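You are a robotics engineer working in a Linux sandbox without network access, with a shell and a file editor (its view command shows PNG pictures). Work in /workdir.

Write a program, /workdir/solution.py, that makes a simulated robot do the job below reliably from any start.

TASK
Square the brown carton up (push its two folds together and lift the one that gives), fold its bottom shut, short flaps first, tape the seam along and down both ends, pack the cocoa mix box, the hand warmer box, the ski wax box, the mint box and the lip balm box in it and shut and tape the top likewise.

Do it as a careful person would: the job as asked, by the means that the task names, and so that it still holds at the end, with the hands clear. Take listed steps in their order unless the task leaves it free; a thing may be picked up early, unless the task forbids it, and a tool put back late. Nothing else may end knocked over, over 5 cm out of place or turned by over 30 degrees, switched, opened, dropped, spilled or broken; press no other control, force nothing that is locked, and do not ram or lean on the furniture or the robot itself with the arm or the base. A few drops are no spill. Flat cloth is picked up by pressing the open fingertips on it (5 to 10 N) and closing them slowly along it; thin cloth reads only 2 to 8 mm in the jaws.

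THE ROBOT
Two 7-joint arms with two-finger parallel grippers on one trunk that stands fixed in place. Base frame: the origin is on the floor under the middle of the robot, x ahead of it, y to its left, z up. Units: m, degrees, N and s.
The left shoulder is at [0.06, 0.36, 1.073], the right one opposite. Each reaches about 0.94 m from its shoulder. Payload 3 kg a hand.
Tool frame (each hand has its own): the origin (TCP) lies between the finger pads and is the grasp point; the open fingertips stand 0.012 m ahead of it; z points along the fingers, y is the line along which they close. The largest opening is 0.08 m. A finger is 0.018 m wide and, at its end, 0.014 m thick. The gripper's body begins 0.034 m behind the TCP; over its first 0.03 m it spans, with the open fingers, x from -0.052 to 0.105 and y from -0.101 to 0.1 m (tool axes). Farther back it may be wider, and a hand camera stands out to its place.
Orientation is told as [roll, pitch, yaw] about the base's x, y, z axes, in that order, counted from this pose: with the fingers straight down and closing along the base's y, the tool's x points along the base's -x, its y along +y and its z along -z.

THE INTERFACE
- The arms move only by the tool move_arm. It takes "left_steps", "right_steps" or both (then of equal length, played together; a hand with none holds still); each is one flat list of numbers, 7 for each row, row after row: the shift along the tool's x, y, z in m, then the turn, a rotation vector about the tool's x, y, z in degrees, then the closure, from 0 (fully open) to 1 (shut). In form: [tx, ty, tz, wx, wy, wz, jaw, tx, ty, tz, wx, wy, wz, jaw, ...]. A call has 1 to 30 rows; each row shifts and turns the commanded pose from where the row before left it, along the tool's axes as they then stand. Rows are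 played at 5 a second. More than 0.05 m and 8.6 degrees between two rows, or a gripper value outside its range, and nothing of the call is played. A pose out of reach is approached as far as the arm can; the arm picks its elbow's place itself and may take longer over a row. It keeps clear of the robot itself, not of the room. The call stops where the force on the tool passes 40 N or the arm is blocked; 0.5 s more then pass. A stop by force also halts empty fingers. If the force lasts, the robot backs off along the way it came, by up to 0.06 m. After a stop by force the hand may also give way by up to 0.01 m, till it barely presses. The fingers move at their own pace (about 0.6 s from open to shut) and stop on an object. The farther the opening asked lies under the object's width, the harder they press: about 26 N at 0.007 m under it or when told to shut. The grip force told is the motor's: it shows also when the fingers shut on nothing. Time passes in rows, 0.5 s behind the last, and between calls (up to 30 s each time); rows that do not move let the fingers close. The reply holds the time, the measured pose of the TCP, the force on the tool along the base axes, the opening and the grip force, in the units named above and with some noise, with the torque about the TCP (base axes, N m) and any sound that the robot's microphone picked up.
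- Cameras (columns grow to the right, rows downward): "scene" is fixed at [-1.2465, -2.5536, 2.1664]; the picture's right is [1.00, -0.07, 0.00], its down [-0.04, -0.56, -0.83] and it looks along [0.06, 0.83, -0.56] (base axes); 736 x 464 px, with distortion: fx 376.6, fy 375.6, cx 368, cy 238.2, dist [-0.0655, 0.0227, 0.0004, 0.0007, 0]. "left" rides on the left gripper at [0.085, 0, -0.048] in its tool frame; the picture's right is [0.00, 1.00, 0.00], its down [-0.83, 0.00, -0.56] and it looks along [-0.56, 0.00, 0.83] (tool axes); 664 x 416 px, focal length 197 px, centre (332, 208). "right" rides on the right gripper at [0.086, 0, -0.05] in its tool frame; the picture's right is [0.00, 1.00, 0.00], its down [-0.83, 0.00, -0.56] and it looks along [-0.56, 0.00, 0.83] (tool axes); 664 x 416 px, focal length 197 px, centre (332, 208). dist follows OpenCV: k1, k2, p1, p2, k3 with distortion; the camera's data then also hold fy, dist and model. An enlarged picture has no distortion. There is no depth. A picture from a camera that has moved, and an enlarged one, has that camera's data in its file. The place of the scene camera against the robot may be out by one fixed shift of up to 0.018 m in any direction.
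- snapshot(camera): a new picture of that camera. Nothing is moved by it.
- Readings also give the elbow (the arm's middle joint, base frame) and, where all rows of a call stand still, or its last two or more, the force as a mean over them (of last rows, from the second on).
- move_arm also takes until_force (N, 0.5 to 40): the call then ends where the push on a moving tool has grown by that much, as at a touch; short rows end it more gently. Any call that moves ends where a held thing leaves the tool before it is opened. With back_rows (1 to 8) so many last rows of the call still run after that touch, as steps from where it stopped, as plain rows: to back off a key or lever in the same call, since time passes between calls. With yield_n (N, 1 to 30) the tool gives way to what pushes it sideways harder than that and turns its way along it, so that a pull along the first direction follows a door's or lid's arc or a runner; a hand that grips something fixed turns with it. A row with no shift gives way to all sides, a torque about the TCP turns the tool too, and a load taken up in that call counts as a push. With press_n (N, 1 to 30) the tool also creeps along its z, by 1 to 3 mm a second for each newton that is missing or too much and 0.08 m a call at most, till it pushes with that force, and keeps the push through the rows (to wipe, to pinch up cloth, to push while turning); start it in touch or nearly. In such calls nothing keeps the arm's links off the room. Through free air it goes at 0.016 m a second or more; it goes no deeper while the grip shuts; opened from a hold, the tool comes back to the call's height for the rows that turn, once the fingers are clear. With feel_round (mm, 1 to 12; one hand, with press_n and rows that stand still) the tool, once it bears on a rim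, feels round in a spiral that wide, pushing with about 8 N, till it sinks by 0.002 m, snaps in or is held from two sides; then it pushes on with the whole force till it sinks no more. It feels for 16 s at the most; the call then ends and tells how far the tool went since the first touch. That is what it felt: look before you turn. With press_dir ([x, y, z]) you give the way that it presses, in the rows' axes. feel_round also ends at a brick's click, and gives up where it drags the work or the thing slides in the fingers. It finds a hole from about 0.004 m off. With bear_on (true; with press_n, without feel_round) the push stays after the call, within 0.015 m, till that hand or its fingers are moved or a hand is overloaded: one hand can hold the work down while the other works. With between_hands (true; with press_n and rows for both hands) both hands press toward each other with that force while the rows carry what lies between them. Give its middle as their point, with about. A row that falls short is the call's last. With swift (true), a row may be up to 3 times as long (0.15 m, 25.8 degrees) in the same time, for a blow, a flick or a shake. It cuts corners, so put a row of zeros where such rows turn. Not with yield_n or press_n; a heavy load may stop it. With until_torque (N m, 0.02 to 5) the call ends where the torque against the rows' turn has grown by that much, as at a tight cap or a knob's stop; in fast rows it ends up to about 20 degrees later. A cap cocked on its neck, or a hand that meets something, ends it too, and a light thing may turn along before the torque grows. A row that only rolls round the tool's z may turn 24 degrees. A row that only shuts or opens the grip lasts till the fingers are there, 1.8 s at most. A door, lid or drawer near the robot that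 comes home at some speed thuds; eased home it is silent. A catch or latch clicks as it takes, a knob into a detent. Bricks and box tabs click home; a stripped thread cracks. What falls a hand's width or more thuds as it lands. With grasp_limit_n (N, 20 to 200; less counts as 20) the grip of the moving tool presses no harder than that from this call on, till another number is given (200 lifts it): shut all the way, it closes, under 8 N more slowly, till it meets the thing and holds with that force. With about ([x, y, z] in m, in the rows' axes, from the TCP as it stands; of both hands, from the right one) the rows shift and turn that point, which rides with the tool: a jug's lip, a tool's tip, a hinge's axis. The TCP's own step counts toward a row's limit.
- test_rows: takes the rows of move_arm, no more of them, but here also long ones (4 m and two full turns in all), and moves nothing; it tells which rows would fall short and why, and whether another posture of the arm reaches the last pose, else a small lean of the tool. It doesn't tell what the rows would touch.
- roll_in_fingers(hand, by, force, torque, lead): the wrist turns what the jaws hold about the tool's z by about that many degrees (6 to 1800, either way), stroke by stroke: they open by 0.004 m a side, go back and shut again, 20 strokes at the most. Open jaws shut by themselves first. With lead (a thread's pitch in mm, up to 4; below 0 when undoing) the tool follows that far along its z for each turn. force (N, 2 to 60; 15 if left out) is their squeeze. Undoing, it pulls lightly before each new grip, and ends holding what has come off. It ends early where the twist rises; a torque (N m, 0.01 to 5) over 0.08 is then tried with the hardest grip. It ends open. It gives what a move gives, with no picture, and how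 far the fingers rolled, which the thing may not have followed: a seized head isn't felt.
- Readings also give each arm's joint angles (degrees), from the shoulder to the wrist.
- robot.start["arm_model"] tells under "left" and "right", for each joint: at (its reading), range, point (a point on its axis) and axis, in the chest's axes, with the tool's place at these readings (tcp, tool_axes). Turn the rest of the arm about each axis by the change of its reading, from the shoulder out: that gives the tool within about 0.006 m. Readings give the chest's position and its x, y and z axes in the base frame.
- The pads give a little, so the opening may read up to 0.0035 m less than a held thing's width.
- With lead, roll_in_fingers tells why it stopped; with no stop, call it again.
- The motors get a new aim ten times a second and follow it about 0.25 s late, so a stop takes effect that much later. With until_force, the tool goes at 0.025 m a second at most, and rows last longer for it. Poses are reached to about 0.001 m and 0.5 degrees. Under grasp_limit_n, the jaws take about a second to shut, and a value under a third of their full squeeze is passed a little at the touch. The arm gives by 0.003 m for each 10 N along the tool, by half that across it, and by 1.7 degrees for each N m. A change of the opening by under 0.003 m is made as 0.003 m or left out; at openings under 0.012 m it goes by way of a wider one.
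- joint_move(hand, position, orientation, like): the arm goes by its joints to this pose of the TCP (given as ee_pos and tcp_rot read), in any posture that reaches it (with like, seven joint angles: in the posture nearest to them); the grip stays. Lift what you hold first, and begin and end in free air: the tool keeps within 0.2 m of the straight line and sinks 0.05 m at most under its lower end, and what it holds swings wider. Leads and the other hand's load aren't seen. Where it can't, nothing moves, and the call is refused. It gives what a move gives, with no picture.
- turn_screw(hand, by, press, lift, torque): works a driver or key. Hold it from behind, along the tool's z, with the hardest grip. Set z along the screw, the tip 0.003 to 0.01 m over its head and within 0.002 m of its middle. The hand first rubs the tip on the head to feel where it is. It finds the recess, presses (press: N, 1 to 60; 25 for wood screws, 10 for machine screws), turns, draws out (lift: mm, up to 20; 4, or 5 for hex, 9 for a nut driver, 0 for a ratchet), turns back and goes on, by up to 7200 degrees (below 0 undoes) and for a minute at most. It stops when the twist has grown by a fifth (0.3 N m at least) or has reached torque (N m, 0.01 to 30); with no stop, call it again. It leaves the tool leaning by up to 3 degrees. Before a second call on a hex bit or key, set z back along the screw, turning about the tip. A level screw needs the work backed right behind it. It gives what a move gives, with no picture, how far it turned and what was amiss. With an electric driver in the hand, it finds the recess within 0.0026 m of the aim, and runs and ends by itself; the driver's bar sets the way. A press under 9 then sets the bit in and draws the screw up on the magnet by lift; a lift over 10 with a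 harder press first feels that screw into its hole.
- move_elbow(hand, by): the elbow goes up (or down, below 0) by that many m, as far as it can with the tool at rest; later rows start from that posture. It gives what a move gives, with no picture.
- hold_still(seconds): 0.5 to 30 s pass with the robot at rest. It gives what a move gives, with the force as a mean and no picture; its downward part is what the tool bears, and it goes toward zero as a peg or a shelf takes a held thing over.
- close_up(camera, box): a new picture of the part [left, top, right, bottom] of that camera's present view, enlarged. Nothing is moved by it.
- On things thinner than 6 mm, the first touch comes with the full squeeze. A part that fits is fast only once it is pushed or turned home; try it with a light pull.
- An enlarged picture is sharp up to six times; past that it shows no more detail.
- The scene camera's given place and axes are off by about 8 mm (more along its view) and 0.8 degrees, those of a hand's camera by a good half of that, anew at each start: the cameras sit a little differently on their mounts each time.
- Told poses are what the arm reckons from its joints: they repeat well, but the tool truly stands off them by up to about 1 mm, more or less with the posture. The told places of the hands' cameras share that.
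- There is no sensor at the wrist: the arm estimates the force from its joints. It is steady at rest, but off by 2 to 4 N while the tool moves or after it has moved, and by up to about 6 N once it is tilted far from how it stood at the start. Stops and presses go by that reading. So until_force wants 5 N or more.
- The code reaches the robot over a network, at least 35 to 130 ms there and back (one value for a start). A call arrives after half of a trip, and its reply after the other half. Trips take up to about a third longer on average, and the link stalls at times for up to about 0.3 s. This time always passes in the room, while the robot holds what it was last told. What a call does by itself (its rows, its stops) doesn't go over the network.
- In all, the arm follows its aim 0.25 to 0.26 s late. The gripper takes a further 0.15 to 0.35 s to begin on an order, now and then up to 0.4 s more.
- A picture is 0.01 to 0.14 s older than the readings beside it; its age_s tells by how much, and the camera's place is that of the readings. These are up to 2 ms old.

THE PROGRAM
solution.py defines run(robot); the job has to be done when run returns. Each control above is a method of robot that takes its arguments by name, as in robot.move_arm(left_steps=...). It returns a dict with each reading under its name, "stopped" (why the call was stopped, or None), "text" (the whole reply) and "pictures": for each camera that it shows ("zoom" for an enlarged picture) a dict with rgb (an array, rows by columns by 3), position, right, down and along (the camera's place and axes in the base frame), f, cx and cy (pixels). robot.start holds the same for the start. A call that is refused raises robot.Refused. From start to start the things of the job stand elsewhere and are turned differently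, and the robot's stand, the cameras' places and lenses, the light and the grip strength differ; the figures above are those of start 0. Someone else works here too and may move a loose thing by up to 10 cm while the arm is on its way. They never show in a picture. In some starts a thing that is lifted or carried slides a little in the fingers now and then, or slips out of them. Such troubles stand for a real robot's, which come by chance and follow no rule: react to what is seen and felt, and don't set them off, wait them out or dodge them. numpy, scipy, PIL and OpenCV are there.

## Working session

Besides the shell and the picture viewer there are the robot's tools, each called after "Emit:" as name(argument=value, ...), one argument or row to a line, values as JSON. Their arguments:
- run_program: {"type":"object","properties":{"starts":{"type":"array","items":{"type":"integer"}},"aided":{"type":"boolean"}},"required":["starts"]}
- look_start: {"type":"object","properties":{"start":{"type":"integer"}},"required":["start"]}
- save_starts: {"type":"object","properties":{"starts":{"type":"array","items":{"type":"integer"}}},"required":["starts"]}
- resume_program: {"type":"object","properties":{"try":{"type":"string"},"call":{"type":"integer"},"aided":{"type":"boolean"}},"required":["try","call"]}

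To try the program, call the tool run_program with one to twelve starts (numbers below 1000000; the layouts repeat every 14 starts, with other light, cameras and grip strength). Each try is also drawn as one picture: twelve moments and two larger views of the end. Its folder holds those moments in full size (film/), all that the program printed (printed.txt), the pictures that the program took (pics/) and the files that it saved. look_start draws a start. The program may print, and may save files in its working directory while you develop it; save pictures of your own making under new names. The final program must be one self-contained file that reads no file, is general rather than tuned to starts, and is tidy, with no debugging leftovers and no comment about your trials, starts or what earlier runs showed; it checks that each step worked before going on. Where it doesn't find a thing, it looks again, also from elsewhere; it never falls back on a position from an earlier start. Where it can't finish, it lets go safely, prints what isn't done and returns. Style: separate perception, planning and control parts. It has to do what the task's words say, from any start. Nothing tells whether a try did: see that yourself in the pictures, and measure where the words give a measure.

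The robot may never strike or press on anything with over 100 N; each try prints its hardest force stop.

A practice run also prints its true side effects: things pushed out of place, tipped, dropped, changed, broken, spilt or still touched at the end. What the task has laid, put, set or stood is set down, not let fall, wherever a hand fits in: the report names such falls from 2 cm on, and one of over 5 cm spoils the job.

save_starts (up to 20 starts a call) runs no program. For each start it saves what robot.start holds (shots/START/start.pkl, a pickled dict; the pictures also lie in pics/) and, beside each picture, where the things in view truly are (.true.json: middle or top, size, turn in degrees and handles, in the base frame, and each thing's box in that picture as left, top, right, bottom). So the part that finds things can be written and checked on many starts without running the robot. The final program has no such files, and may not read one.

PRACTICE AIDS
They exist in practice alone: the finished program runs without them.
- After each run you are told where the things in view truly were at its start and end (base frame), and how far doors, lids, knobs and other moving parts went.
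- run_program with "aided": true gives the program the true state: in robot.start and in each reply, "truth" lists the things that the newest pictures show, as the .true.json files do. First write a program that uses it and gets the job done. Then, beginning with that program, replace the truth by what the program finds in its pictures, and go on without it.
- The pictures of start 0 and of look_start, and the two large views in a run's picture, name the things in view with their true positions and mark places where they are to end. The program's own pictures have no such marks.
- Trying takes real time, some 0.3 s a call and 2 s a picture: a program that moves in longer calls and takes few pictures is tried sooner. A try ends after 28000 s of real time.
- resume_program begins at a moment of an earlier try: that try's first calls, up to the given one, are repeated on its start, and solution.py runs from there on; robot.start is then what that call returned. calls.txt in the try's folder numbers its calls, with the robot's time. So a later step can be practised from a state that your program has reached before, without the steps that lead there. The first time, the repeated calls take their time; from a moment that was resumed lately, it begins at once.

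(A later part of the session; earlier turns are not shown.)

View /workdir/v/a.png

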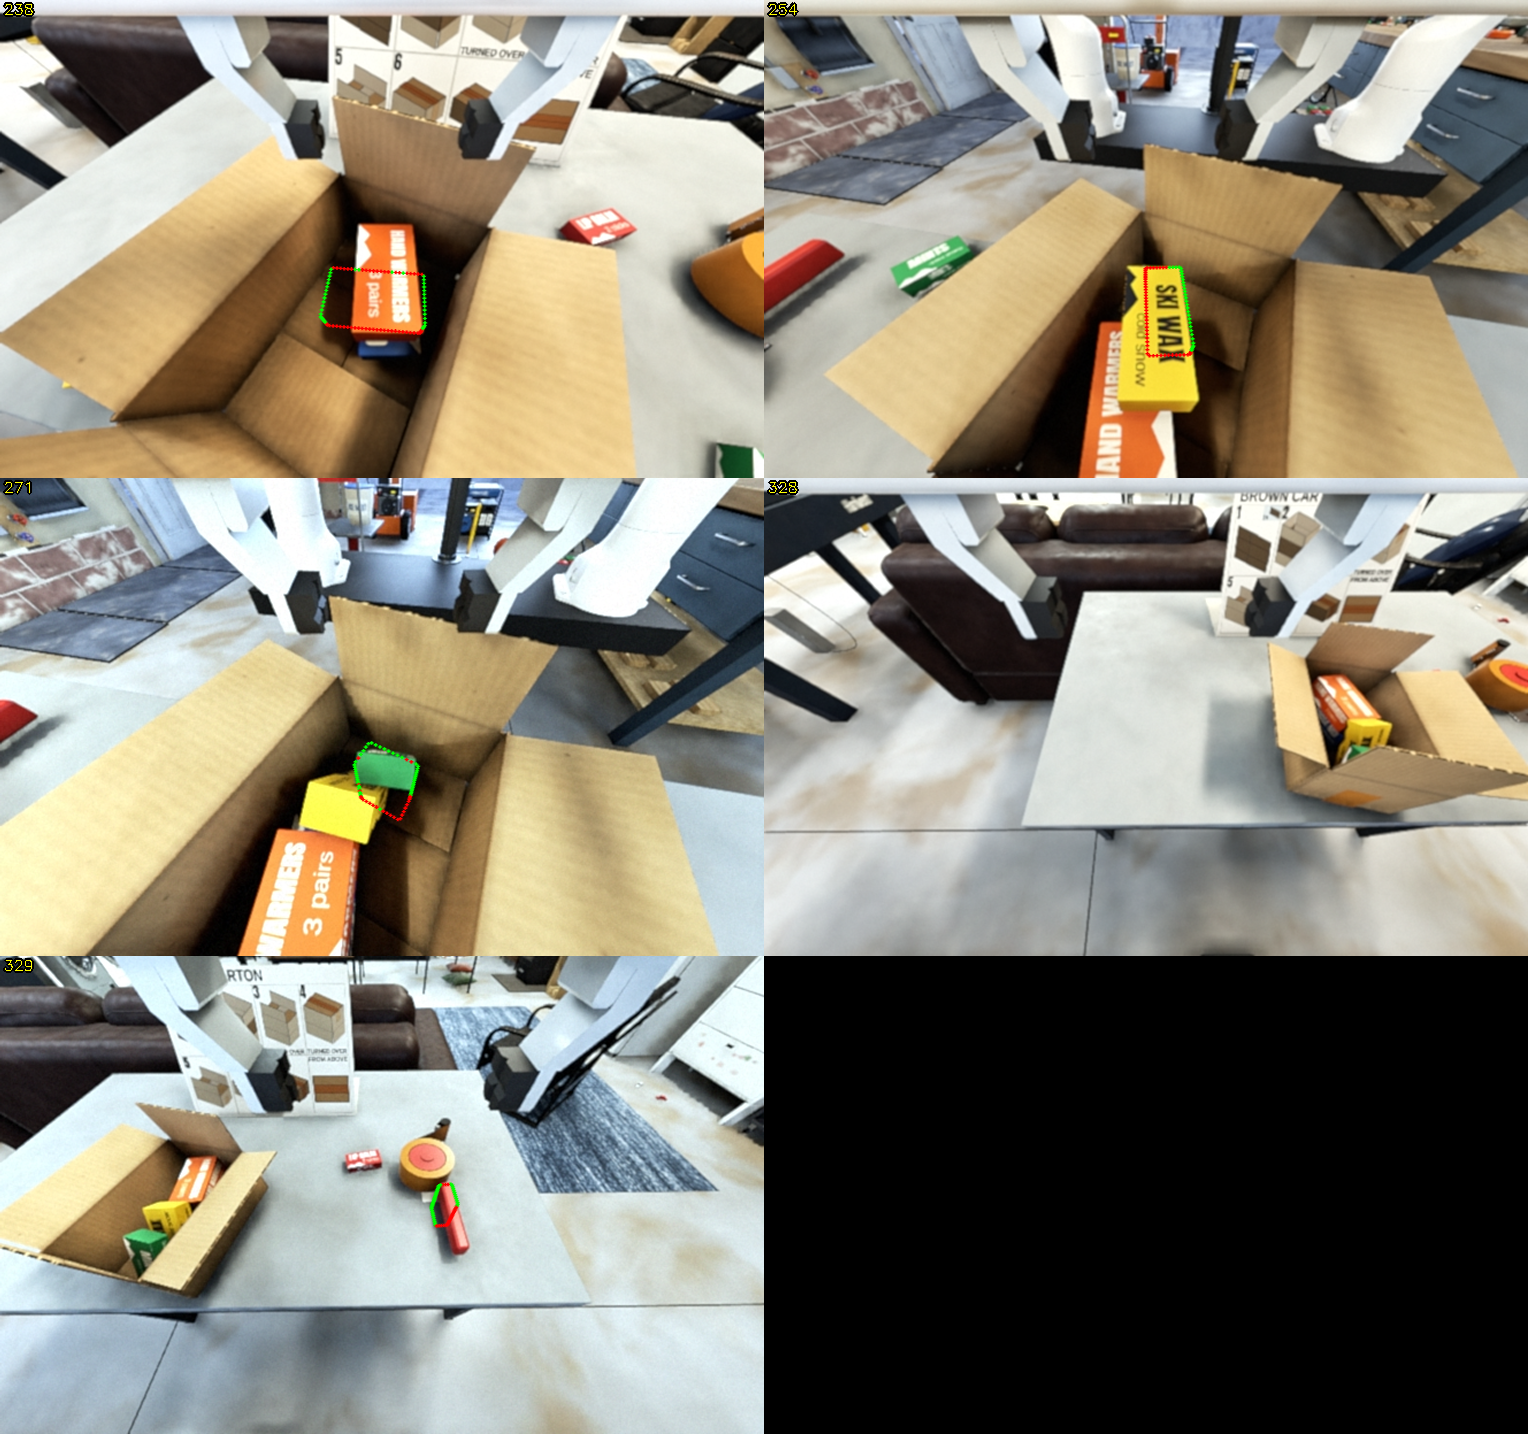

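```bash
cd /workdir; wc -l src/*.py; cat src/3_perception.py
```

```text
   160 src/1_geometry.py
   217 src/2_shapes.py
   490 src/3_perception.py
   736 src/4_planning.py
   123 src/5_control.py
   675 src/6_job.py
  2401 total
# ======================================================================================
# Perception: the shapes are fitted to their outlines in the hand cameras' pictures
# ======================================================================================

COLOURS = {  # the middle and half the width of the range of hues, and the least saturation
    "blue": (222, 25, 0.32), "orange": (18, 9, 0.5), "yellow": (48, 12, 0.42),
    "green": (138, 40, 0.3), "red": (0, 11, 0.35), "tape": (28, 9, 0.6), "brown": (32, 14, 0.3)}

COARSE = 4  # pixels to a cell of the map of what stands before the camera
FAR_TO_FINE = (0.03, 0.02, 0.012, 0.008, 0.005, 0.005)  # how far edges are looked for, by round
STEPS = np.linspace(-1, 1, 25)  # across an edge
SEARCH_AREA = ((0.5, 1.02), (-0.7, 0.5))  # x and y within which things are looked for


def ramp(value, middle, width):
    return np.clip(0.5 + (value - middle) / width, 0, 1)


def hsv_of(rgb):
    return cv2.split(cv2.cvtColor(rgb, cv2.COLOR_RGB2HSV))


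class View:
    """A picture from a hand's camera, whose told pose is corrected by that of its mount."""

    def __init__(self, hand, picture, reading, mount):
        self.hand, self.mount = hand, mount
        self.told = Pose(picture["position"],
                         np.column_stack([picture[axis] for axis in ("right", "down", "along")]))
        self.focus, self.centre = picture["f"], np.array([picture["cx"], picture["cy"]]) - 0.5
        rgb = cv2.GaussianBlur(np.float32(picture["rgb"]) / 255, (0, 0), 0.7)
        _, saturation, value = hsv_of(rgb)
        greys = rgb[(saturation < 0.28) & (0.2 < value) & (value < 0.9)]
        light = rgb + 0.4 * rgb ** 8  # cameras flatten highlights, which shifts their hues
        if len(greys) > 5000:
            cast = np.median(greys / greys.mean(axis=1, keepdims=True), axis=0)
            rgb, light = rgb / cast, light / cast
        self.tones, self.hsv = np.sqrt(rgb), hsv_of(light)[:1] + hsv_of(rgb)[1:]
        self.likenesses = {}
        self.screen = self.depths([b for h in SIDE for b in hand_blocks(hand_pose(reading, h))])

    @property
    def camera(self):
        return self.told @ self.mount

    def depths(self, blocks):
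        """A coarse map of how far off the camera sees blocks."""
        rows, columns = (np.arange(COARSE / 2, size, COARSE) for size in self.tones.shape[:2])
        cells = (np.stack(np.meshgrid(columns, rows), axis=-1) - self.centre) / self.focus
        rays = np.insert(cells, 2, 1, axis=-1).reshape(-1, 3) @ self.camera.R.T
        depths = first_hit(self.camera.p, rays, blocks).reshape(len(rows), -1)
        return cv2.erode(np.float32(np.minimum(depths, 9)), np.ones((3, 3)))

    def behind(self, blocks):
        """This view, knowing that these blocks hide what lies behind them."""
        view = copy(self)
        view.screen = np.minimum(self.screen, self.depths(blocks)) if blocks else self.screen
        return view

    def likeness(self, colour):
        """For each pixel, from -1 if it has not a colour to 1 if it has; 0 in the dark."""
        if colour not in self.likenesses:
            (hue, saturation, value), (middle, half, least) = self.hsv, COLOURS[colour]
            has = (ramp(-np.abs(nearest(hue, middle) - middle), -half, 6)
                   * ramp(saturation, least * np.minimum(1, 1.7 - value), 0.14))
            self.likenesses[colour] = np.float32((2 * has - 1) * ramp(value, 0.08, 0.08))
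        return self.likenesses[colour]

    def project(self, points):
        """For a table of points: their pixels, and whether they are in plain sight."""
        local = np.float32(self.camera.inverse() @ points)
        depth = np.maximum(local[..., 2], 0.001)
        pixels = np.float32(local[..., :2] * (self.focus / depth)[..., None] + self.centre)
        screen = cv2.remap(self.screen, (pixels - 1.5) / COARSE, None, cv2.INTER_NEAREST)
        return pixels, (0.02 < depth) & (depth < screen)

    def tones_at(self, points):
        """For a table of points: their tones, and whether they are in plain sight."""
        pixels, in_sight = self.project(points)
        return cv2.remap(self.tones, pixels, None, cv2.INTER_LINEAR), in_sight

    def shows(self, colour, points):
        """The likeness to a colour at a table of points; 0 where they are out of sight."""
        pixels, in_sight = self.project(points)
        return cv2.remap(self.likeness(colour), pixels, None, cv2.INTER_LINEAR) * in_sight


class Eyes:
    def __init__(self, robot, arms):
        self.robot, self.arms = robot, arms
        self.mounts = {hand: Pose() for hand in SIDE}

    def look(self, *hands):
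        return [View(hand, self.robot.snapshot(camera=hand)["pictures"][hand],
                     self.arms.reading, self.mounts[hand]) for hand in hands]


# ---- Matching edges ----

@lru_cache(maxsize=None)
def edge_samples(sizes):
    """Points along the edges of blocks: the block's number, and in its frame the point, the
    edge's direction and the normals of both its faces."""
    numbers, samples, spacing = [], [], 0.004 if len(sizes) == 1 else 0.007
    for (number, size), axis, u, v in product(enumerate(sizes), range(3), (1, -1), (1, -1)):
        along, one, other = np.roll(np.eye(3), -axis, axis=0) * ((1,), (u,), (v,))
        count = int(size[axis] / spacing)
        for share in (np.arange(count) + 0.5) / max(count, 1) - 0.5:
            numbers.append(number)
            samples.append([(share * along + (one + other) / 2) * size, along, one, other])
    return np.array(numbers), np.array(samples)


def in_room(blocks, numbers, samples):
    """Samples of blocks' edges, brought into the base frame."""
    turned = np.einsum("nij,nkj->nki", np.array([b.pose.R for b in blocks])[numbers], samples)
    turned[:, 0] += np.array([block.pose.p for block in blocks])[numbers]
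    return turned.transpose(1, 0, 2)


class Outline:
    """The edges of parts (or of only one) that a view should show, and where it shows them
    within a reach.

    Across each edge, the thing ends where its colour does and the tones change most. Each
    match is a plane through the camera, in which its point of the edge should lie.
    """

    def __init__(self, view, parts, reach, only=None):
        colours, blocks = zip(*parts)
        eye = view.camera.p
        numbers, samples = edge_samples(tuple(tuple(block.size) for block in blocks))
        wanted = np.isin(numbers, np.flatnonzero(colours) if only is None else only)
        numbers, samples = numbers[wanted], samples[wanted]
        points, along, one, other = in_room(blocks, numbers, samples)
        rays = points - eye
        distance = np.linalg.norm(rays, axis=1)
        outward = np.cross(along, rays)
        outward *= (np.sign((outward * (one + other)).sum(axis=1))
                    / np.linalg.norm(outward, axis=1))[:, None]
        keep = np.flatnonzero((rays * one).sum(axis=1) * (rays * other).sum(axis=1) < 0)
        beyond = (first_hit(eye, (rays + 0.002 * outward)[keep], blocks) - 1) * distance[keep]
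        self.whole = max((beyond > 0.015).sum(), 1)
        seen = (beyond > (0.015 if reach < 0.015 else 9)) & view.project(points[None])[1][0, keep]
        keep, is_free = keep[seen], np.isinf(beyond[seen])
        self.view, self.numbers, self.samples = view, numbers[keep], samples[keep, :1]
        self.is_free = is_free
        self.grain = 0.0006 + distance[keep] / view.focus  # how well an edge can be placed
        self.planes = np.zeros((0, 3))
        self.trust = self.inside = self.confirmed = np.zeros(0)
        if len(keep):
            across = outward[keep] * np.maximum(reach, 3 * self.grain)[:, None]
            lines = points[keep, None] + STEPS[:, None] * across[:, None]
            ends = self.find_ends(lines, np.array(colours)[self.numbers], is_free)
            planes = np.cross(along[keep], ends - eye) @ view.camera.R
            self.planes = planes / np.linalg.norm(planes, axis=1, keepdims=True)

    def find_ends(self, lines, colours, is_free):
        tones, in_sight = self.view.tones_at(lines)
        change = tones[:, 4:] - tones[:, :-4]  # within a thing only shade counts, not print or tape
        change_of_value = tones[:, 4:].max(axis=2) - tones[:, :-4].max(axis=2)
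        contrast = np.where(is_free[:, None], np.linalg.norm(change, axis=2),
                            1.3 * np.abs(change_of_value))
        contrast *= in_sight[:, 4:] * in_sight[:, :-4]
        contrast = np.pad(contrast / (contrast + 0.08), ((0, 0), (2, 2)))
        likeness = np.zeros(in_sight.shape)
        for colour in set(colours):
            likeness[colours == colour] = self.view.shows(colour, lines[colours == colour])
        self.inside = likeness[:, :10].max(axis=1)
        to_beat = np.maximum(0.3 + 0.15 * is_free, contrast[:, 18:].max(axis=1) - 0.1)
        self.confirmed = (((likeness[:, 17:21].mean(axis=1) < 0.3) | ~is_free)
                          & (contrast[:, 9:16].max(axis=1) > to_beat))
        outer = tones[:, -1:]  # print that reaches the edge stands out from a grey ground
        is_grey = np.ptp(tones, axis=2) < 0.08
        printed = ramp(np.abs(tones - outer).mean(axis=2), 0.1, 0.06) * is_grey * is_grey[:, -1:]
        likeness = np.maximum(likeness, 1.5 * printed * in_sight * in_sight[:, -1:] - 1)
        run = np.cumsum(np.maximum(likeness, 0.5 * likeness) * is_free[:, None], axis=1)
        run -= np.minimum.accumulate(np.minimum(run, 0), axis=1)
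        rows, best = np.arange(len(run)), np.argmax(run / 8 + contrast - 0.3 * STEPS ** 2, axis=1)
        self.trust = (0.2 + contrast[rows, best]) * np.where(self.inside > -0.1, 1, 0.1)
        return lines[rows, best]

    def gaps(self, blocks, mounts):
        """How far the edges' points lie off their matches, in units of their grain."""
        camera = self.view.told @ (mounts[self.view.hand] if mounts else self.view.mount)
        points = camera.inverse() @ in_room(blocks, self.numbers, self.samples)[0]
        return (points * self.planes).sum(axis=1) / self.grain


def solve(views, build, spread, reaches):
    """The changes, each of about its spread, for which what build makes of them fits the
    views best. Build gives the parts of things, and the cameras' mounts if they change."""
    def gaps(x):
        parts, mounts = build(x * spread)
        blocks = [block for _, block in parts]
        return np.concatenate([outline.gaps(blocks, mounts) for outline in outlines])

    x, free = np.zeros(len(spread)), np.eye(len(spread))[np.nonzero(spread)]
    for reach in reaches:
        parts, mounts = build(x * spread)
        for view in views if mounts else ():
            view.mount = mounts[view.hand]
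        outlines = [Outline(view, parts, reach) for view in views]
        now, step = gaps(x), np.zeros(len(free))
        slopes = np.column_stack([(gaps(x + 0.01 * change) - now) / 0.01 for change in free])
        trust = np.concatenate([outline.trust for outline in outlines])
        scale = reach / 0.006
        for shrink in (4, 2, 1, 0.7):
            weights = trust / 4 / (scale ** 2 + ((now + slopes @ step) / shrink) ** 2)
            step = -np.linalg.solve(slopes.T * weights @ slopes + np.eye(len(free)),
                                    slopes.T * weights @ now + free @ x)
        x = x + step @ free
    return x * spread


def agreement(views, thing):
    """From 0 to 1, how well the views bear a thing out: enough of its outline is in sight,
    it lies on edges, and most of it has its colour."""
    outlines = [Outline(view, thing.parts(), 0.006) for view in views]
    count = sum(len(outline.numbers) for outline in outlines)
    confirmed = sum(outline.confirmed.sum() for outline in outlines)
    coloured = sum((outline.inside > -0.1).sum() for outline in outlines)
    in_sight = max(len(outline.numbers) / outline.whole for outline in outlines)
    return confirmed / (count + 2) * min(coloured / (0.72 * count + 1), 1) * min(in_sight / 0.4, 1)


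def close_agreement(views, thing):
    """The share of a thing's outline that lies right on an edge of its colour. Seen from
    near by and against the room, edges alone prove little."""
    outlines = [Outline(view, thing.parts(), 0.002) for view in views]
    borne_out = np.concatenate([outline.confirmed * (outline.inside > 0.3) for outline in outlines])
    return borne_out.sum() / (len(borne_out) + 1)


def changed(thing, change, frame=None):
    """A thing shifted and turned, along the axes of a frame or else about its own place. For
    the carton, further numbers change its skew and its upper flaps."""
    frame = frame or Pose(thing.pose.p)
    pose = frame @ Pose(change[:3], turn(change[3:6])) @ frame.inverse() @ thing.pose
    if len(change) == 6:
        return replace(thing, pose=pose)
    return replace(thing, pose=pose, skew=thing.skew + change[6],
                   flaps=thing.flaps + np.pad(change[7:], (0, 4)))


def fitted(views, thing, spread, reaches=FAR_TO_FINE, frame=None):
    def build(change):
        return changed(thing, change, frame).parts(), None

    return changed(thing, solve(views, build, np.array(spread), reaches), frame)


def best_of(views, candidates, good=0.88, least=0.66, rating=agreement):
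    """The first candidate that agrees well with the views, else the best one, or None. The
    likelier ones come first, so a later one has to be clearly better."""
    best, to_beat = None, least
    for thing in candidates:
        score = rating(views, thing)
        if score > to_beat:
            best, to_beat = thing, score + 0.04
        if to_beat > good + 0.04:
            break
    return best


def likely_places(views, thing, yaws, count=3):
    """A thing, moved to those places on the table and turned by those yaws at which it covers
    most of its colours. The places lie apart from each other."""
    grid = np.meshgrid(*(np.arange(*span, 0.012) for span in SEARCH_AREA), 0)
    places = np.stack(grid, axis=-1).reshape(-1, 3)
    base = np.mean([block.pose.p for block in thing.blocks()], axis=0) * (1, 1, 0)
    scores = np.zeros((len(yaws), len(places)))
    for colour in {colour for colour, _ in thing.parts() if colour}:
        inner = np.vstack([block.pose @ (CUBE * block.size * share) for share in (0.4, 0.9)
                           for own, block in thing.parts() if own == colour])
        inner = inner[np.random.default_rng(0).permutation(len(inner))[:32]] - base
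        for (row, yaw), view in product(enumerate(yaws), views):
            likeness = view.shows(colour, places[:, None] + inner @ turn(yaw * Z).T)
            scores[row] += np.maximum(likeness, 0.3 * likeness).mean(axis=1)
    for _ in range(count):
        row, column = np.unravel_index(scores.argmax(), scores.shape)
        if scores[row, column] > 0.1:
            yield changed(thing, np.r_[places[column] - base, yaws[row] * Z], Pose(base))
        scores[:, np.linalg.norm(places - places[column], axis=1) < 0.04] = 0


# ---- Finding things: each finder gives None if the views do not show the thing ----

ON_TABLE = (0.03, 0.03, 0, 0, 0, 15)  # spreads: shifts along and turns about x, y, z
ANYHOW = (0.02, 0.02, 0.012, 8, 8, 15)
ON_MOUNT = (0.004, 0.004, 0.008, 0.5, 0.5, 0.5)


def find_flat_carton(views, table):
    """The carton as it lies at first. That also tells about how high the table is."""
    guesses = (Carton(level(z=table + rise), "flat", FLAT_SKEW) for rise in (0, -0.04, 0.04))
    return best_of(views, (fitted(views, guess, (0.03, 0.03, 0.03, 0, 0, 15), (0.05, *FAR_TO_FINE))
                           for at_height in guesses
                           for guess in likely_places(views, at_height, range(-45, 46, 9), 1)),
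                   0.4, 0.25)


def calibrated(views, scene, table=None):
    """The scene and the cameras' mounts that fit all views, with the table's height if felt."""
    things = [thing for thing in (scene.carton, scene.gun, *scene.loose.values()) if thing]

    def split(changes):
        rise = changes[0] + (table or scene.table) - scene.table
        changes = changes[1:].reshape(-1, 6)
        return ([changed(thing, change + np.r_[rise * Z, 0, 0, 0])
                 for thing, change in zip(things, changes[2:])],
                {hand: Pose(change[:3], turn(change[3:])) for hand, change in zip(SIDE, changes)})

    def build(changes):
        found, mounts = split(changes)
        return [part for thing in found for part in thing.parts()], mounts

    spread = np.r_[0 if table else 0.02, ON_MOUNT * 2, ON_TABLE * len(things)]
    found, mounts = split(solve(views, build, spread, (*FAR_TO_FINE, 0.005)))
    found = {thing.name: thing for thing in found}
    carton = found.pop(Carton.name)
    return Scene(carton.pose.p[2], carton, found.pop(Gun.name, None), found), mounts


def find_leaflet(views, table):
    """Its foot is the line behind which the table's grey turns to white."""
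    grid = np.stack([*np.mgrid[-0.2:0.2:0.003, -0.6:0.6:0.01]], axis=-1) @ (X, Y)
    options = [(0.3, None)]
    for yaw in range(-25, 26):
        frame, lighter, seen = level(0.95, 0, table, yaw), 0, 0.5
        for view in views:
            tones, in_sight = map(np.array, zip(*(view.tones_at(frame @ (grid + shift * X))
                                                  for shift in (-0.006, 0.006))))
            is_grey = (in_sight & (np.ptp(tones, axis=-1) < 0.08)).all(axis=0)
            lighter += is_grey * np.clip((tones[1] - tones[0]).mean(axis=-1) / 0.15, 0, 1)
            seen += is_grey
        scores = cv2.blur(lighter / seen, (int(LEAFLET.size[1] / 0.01) - 1, 1))
        foot = grid.reshape(-1, 3)[scores.argmax()]
        options.append((scores.max(), Leaflet(frame @ Pose(foot))))
    return max(options, key=itemgetter(0))[1]


def find_gun(views, scene):
    """Where it was; else anywhere on the table, in any stance; else on something."""
    views = [view.behind(scene.carton.blocks()) for view in views]
    stances = [stance + scene.table * Z for stance in GUN_STANCES]

    def anyhow(gun, reaches):
        return fitted(views, gun, (0.02, 0.02, 0.012, 15, 8, 15), reaches,
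                      gun.pose @ Pose(ROLL[0].pose.p))

    def as_before():
        old = scene.gun.pose
        stance = max(stances, key=lambda stance: stance.R[2] @ old.R[2])
        yield fitted(views, Gun(level(*old.p[:2], 0, old.yaw) @ stance), ON_TABLE)
        yield anyhow(scene.gun, FAR_TO_FINE[1:])

    def elsewhere():
        places = []
        for stance in stances:
            for place in likely_places(views[-4:], Gun(stance), range(0, 360, 12)):
                places.append(place)
                yield fitted(views, place, ON_TABLE)
        for place, rise in product(places[:6], (0.005, 0.03)):
            yield anyhow(Gun(place.pose + rise * Z), (0.03, *FAR_TO_FINE))

    return ((scene.gun and best_of(views, as_before(), 0.7, 0.7))
            or best_of(views, elsewhere(), 0.88 if scene.gun else 0.7))


def resting(box, height):
    """A box let down or raised to a height, and laid level on its lowest face."""
    stance = max(QUARTER_TURNS, key=lambda frame: frame[2] @ box.pose.R[2])
    lie = level(*box.pose.p[:2], height + np.abs(stance[2]) @ box.size / 2,
                bearing(box.pose.R @ stance[0]))
    return Box(box.name, lie @ Pose(R=stance))


def find_box(views, name, scene):
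    """Where it was; else anywhere on the table, on any face; else on something or aslant."""
    others = scene.blocks(without=[name, Gun.name])
    gun = [Block(block.pose, block.size + 0.015) for block in scene.gun.blocks()]  # red, too
    views = [view.behind(others + gun) for view in views]

    def underside(box):
        return box.blocks()[0].corners()[:, 2].min()

    def is_borne(box):
        rise = underside(box) - scene.table
        return (all(low < place < high for place, (low, high) in zip(box.pose.p, SEARCH_AREA))
                and -0.008 < rise and (rise < 0.008 or clearance(skin(box, 0.008), others) < 0.01))

    old = scene.loose.get(name)
    if old:
        height = underside(old) if underside(old) > scene.table + 0.005 else scene.table
        box = fitted(views, resting(old, height), ON_TABLE)
        if agreement(views, box) > 0.8:
            return box

    def candidates():
        if old:
            yield from (box, fitted(views, old, ANYHOW))
        for stance in (np.eye(3), turn(90 * X), turn(90 * Y)):
            lying = resting(Box(name, Pose(R=stance)), scene.table)
            for place, yaw in product(likely_places(views, lying, range(0, 180, 30)), (0, 45, -45)):
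                yield fitted(views, changed(place, np.r_[0, 0, 0, yaw * Z]), ON_TABLE)
        for rise in (0.01, 0.04, 0.08):
            raised = resting(Box(name, Pose()), scene.table + rise)
            for place in likely_places(views, raised, range(0, 180, 15), 2):
                yield fitted(views, place, np.multiply(ANYHOW, 2), (0.03, *FAR_TO_FINE))

    return best_of(views, filter(is_borne, candidates()))


def find_held(views, guess, hand):
    """A held thing can slide and turn between the flats of the jaws, and a box be askew."""
    is_box = isinstance(guess, Box)
    spread = (0.01, 0.003, 0.004, 4, 6, 6) if is_box else (0.01, 0.001, 0.006, 1, 10, 1)
    turns = [0 * Y, *[15 * Z, -15 * Z] * is_box, 12 * Y, -12 * Y, 25 * Y, -25 * Y]
    guesses = (changed(guess, np.r_[0, 0, 0, turned], hand) for turned in turns)
    fits = (fitted(views, turned, spread, FAR_TO_FINE[first:], hand)
            for turned in guesses for first in (3, 1))
    return best_of(views, fits, 0.52, 0.25, close_agreement)


def settled(views, carton):
    stands = carton.stance == "standing"
    carton = fitted(views, carton, (*ON_TABLE, 2 if stands else 15, 0, 0, 0, 0),
                    (0.045, 0.035, 0.03, 0.025, 0.02, 0.016))
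    return fitted(views, carton, (*ON_TABLE, 6, *[8 * stands] * 4), (*FAR_TO_FINE[2:], 0.005))


def with_flaps(views, carton, numbers):
    """A standing carton with these flaps at the angles that the views bear out best."""
    def support(bent, number):
        outlines = [Outline(view, bent.parts(), 0.006, only=4 + number) for view in views]
        return sum(np.where(o.confirmed * (o.inside > 0.5), 1, -1.5).sum() for o in outlines)

    if carton.stance != "standing":
        return carton
    for number in numbers:
        carton = max((carton, *(carton.bent([number], angle) for angle in range(-96, 100, 3))),
                     key=lambda bent: support(bent, number))
    return fitted(views, carton, (*ON_TABLE, 6, 8, 8, 8, 8), FAR_TO_FINE[3:])


def find_carton(views, scene, bends=()):
    """Near where it should be, else anywhere. The flaps that were bent may stand anyhow."""
    views = [view.behind(scene.blocks(without=[Carton.name])) for view in views[-4:]]
    expected = with_flaps(views, settled(views, scene.carton), bends)
    score = agreement(views, expected) * is_same_place(expected, scene.carton, 0.015)
    if score > 0.68:
        return expected

    def candidates():
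        yield from (expected, *(settled(views, shape) for shape in scene.instead))
        places = [guess for shape in (scene.carton, *scene.instead)
                  for guess in likely_places(views, shape, range(-30, 31, 6), 1)]
        fits = [expected]
        for shift, yaw, guess in islice(product((0 * X, X, -X, Y, -Y), (0, 10, -10), places), 22):
            fits.append(settled(views, changed(guess, np.r_[0.025 * shift, yaw * Z])))
            yield fits[-1]
        for fit in sorted(fits, key=lambda fit: -agreement(views, fit))[:3]:
            yield with_flaps(views, fit, LONG_FLAPS + SHORT_FLAPS)

    return best_of(views, candidates(), 0.76, 0.66) or (expected if score > 0.5 else None)


def is_there(views, scene):
    """Whether views from near by show the carton where it is believed to be."""
    views = [view.behind(scene.blocks(without=[Carton.name])) for view in views]
    seen = fitted(views, scene.carton, ON_TABLE)
    return agreement(views, seen) > 0.35 and is_same_place(seen, scene.carton)


def is_same_place(thing, other, distance=0.008):
    return np.less(thing.pose.apart(other.pose), (distance, 4)).all()


def is_taped(view, carton):
    """Whether most of the seam, as it would lie when shut, is redder than the card beside it."""
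    grid = [[(along, across, LONG_HINGE) for across in (-0.055, -0.005, 0.005, 0.055)]
            for along in np.linspace(-0.1, 0.1, 21)]
    tones, in_sight = view.tones_at(carton.middle @ grid)
    tones = tones[in_sight.all(axis=1)]
    redness = tones[..., 0] / (tones.mean(axis=-1) + 0.01)
    is_redder = redness[:, 1:3].min(axis=1) > redness[:, ::3].mean(axis=1) + 0.005
    return is_redder.sum() > len(grid) / 2
```

```bash
cd /workdir; cat /tmp/h.py; echo ------; cat dev/q.py; echo ------; cat dev/r.py
```

```text
import sys; sys.path.insert(0,'/workdir/dev')
from q import *
for spec in sys.argv[1:]:
    k,V,a,o,t=get(spec); S=a[1]; V=[v.behind(S.blocks(without=[t.name])) for v in V]
    for nm,b in (('true',t),('fit',fitted(V,t,ON_TABLE)),('old',S.loose[t.name]),('found',o)):
      print(spec,nm,'err',err(b,t),'ag',round(agreement(V,b),2),end=' ')
      for v in V[-2:]:
        O=Outline(v,b.parts(),0.006)
        if len(O.numbers)<5: continue
        pts=b.blocks()[0].surface(0.004); pts=pts[pts[:,2]>pts[:,2].max()-0.001]
        px,ok=v.project(pts[None]); px=px[0][ok[0]].round().astype(int)
        H,S_,Vv=[c[px[:,1],px[:,0]] for c in v.hsv]; s=S_>0.3
        print(v.hand,len(O.numbers),O.whole,'conf',O.confirmed.mean().round(2),'col',(O.inside>-0.1).mean().round(2),*(['hue',np.percentile(H[s],[10,50,90]).round(),'sat',np.percentile(S_[s],[10,50,90]).round(2),'val',np.percentile(Vv[s],[10,50,90]).round(2)] if s.any() else []),end='')
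      print()
------
# replay of recorded finder calls (new format): q.py RUN:CALL ...  draws found and true
from pt import *
import os
def folder(r):
    a,b=r.split('_'); return f'/workdir/runs/{int(a):03d}_start{b}/'
_D={}
def data(r):
    if r not in _D: _D[r]=pickle.load(open(folder(r)+'dev.pkl','rb'))
    return _D[r]
def nview(r,call,mounts):
    s=next(s for s in data(r)['shots'] if s['call']==call); rgb=cv2.imread(folder(r)+f's{call:03d}.png')[:,:,::-1].copy()
    v=View(s['hand'],{**s['pic'],'rgb':rgb},s['reading'],mounts[s['hand']]); v.rgb=rgb; v.call=call; v.shot=s; return v
def ncases(r):
    for k,calls,a,o,t,mo in data(r)['cases']: yield k,calls,unplain(m,a),unplain(m,o),unplain(m,t),unplain(m,mo)
FIND=dict(flat='find_flat_carton',carton='find_carton',there='is_there',box='find_box',gun='find_gun',held='find_held',calib='calibrated')
def get(spec):
    r,c=spec.split(':')[:2]; want=spec.split(':')[2:]
    k,calls,a,o,t,mo=next(x for x in ncases(r) if int(c) in x[1][-2:] and (not want or want[0] in (x[0],str(x[2][0])[:3])))
    return k,[nview(r,c,mo) for c in calls],a,o,t
def lines(im,v,thing,col,sc):
    for _,b in thing.parts():
        P=b.corners(); L=v.camera.inverse()@P
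        for i in range(8):
            for j in range(i+1,8):
                if bin(i^j).count('1')==1 and min(L[i,2],L[j,2])>0.01:
                    p,q=[(L[k,:2]*v.focus/L[k,2]+v.centre+0.5)*sc-0.5 for k in (i,j)]
                    cv2.line(im,*[tuple(np.round((np.array(im.shape[1::-1])-1-x)*8).astype(int).tolist()) for x in (p,q)],col,1,cv2.LINE_AA,3)
    return im
if __name__=='__main__':
    ims=[]; sc=float(os.environ.get('SC',1.3))
    for spec in sys.argv[1:]:
        k,V,a,o,t=get(spec); t0=time.time(); f=globals()[FIND[k]](V,*a)
        if k=='there': print('there',f); f=fitted(V,a[0].carton,ON_TABLE); o=None
        print(spec,k,'now',f and (f.pose.p*1000).round(),'vs run',o and err(f,o),'vs true',t and err(f,t),'ag',f and round(agreement(V,f),2),f'{time.time()-t0:.1f}s')
        for v in V[-2:]:
            im=draw(v,[f],sc=sc,blind=False)
            if k=='held': lines(im,v,a[0],(255,255,0),sc)
            ims.append(im)
    sheet(ims,2 if len(ims)>1 else 1)
------
# batch replay (new format): r.py kind[,kind] run ... ; prints those that are off
from q import *
def fix(c): return c and replace(c,flaps=np.r_[c.flaps[:4],90.0*(c.flaps[4:]>45)]) if c.stance=='standing' else c
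if __name__=='__main__':
    kinds=sys.argv[1].split(','); T=0; n=bad=0; ags=[]
    for r in sys.argv[2:]:
        r,_,rng=r.partition(':'); lo,hi=map(int,rng.split('-')) if rng else (0,9999); held=None
        for k,calls,a,o,t,mo in ncases(r):
            if k=='held' and o is not None: v=nview(r,calls[-1],mo); hh='right' if isinstance(o,Gun) else v.hand; held=hh,replace(o,pose=hand_pose(v.shot['reading'],hh).inverse()@o.pose)
            if k not in kinds or not lo<=calls[-1]<=hi: continue
            V=[nview(r,c,mo) for c in calls]
            if k!='held' and held and 0.015<V[-1].shot['reading'][held[0]+'_grip_width']<0.056 and V[-1].shot['reading'][held[0]+'_grasp_force']>10:
                V=[v.behind([b.placed(hand_pose(v.shot['reading'],held[0])) for b in held[1].blocks()]) for v in V]
            if k in('carton','there'): a[0].carton=fix(a[0].carton); a[0].instead=[fix(c) for c in a[0].instead]
            t0=time.process_time(); f=globals()[FIND[k]](V,*a); dt=time.process_time()-t0; T+=dt; n+=1
            if k=='there':
                if not f: print(r,calls,'not there'); bad+=1
                continue
            S=next((x for x in a if isinstance(x,Scene)),None)
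            ag=f and agreement([v.behind(S.blocks(without=[f.name])) for v in V] if S else V,f); ags.append(ag or 0)
            off=f is None or (t is not None and (f.pose.apart(t.pose)[0]>0.004 or (k=='carton' and np.abs(f.flaps-t.flaps)[:4].max()>10)))
            if off or dt>4 or os.environ.get('ALL'): bad+=off; print(r,calls[-2:],len(calls),k,t and err(f,t),f and f'ag{ag:.2f}',f'{dt:.1f}s',f and k=='carton' and np.round(f.flaps[:4]),flush=True)
    print(n,'cases',bad,'off',f'{T:.0f}s','ag',np.sort(ags).round(2)[:12])
```

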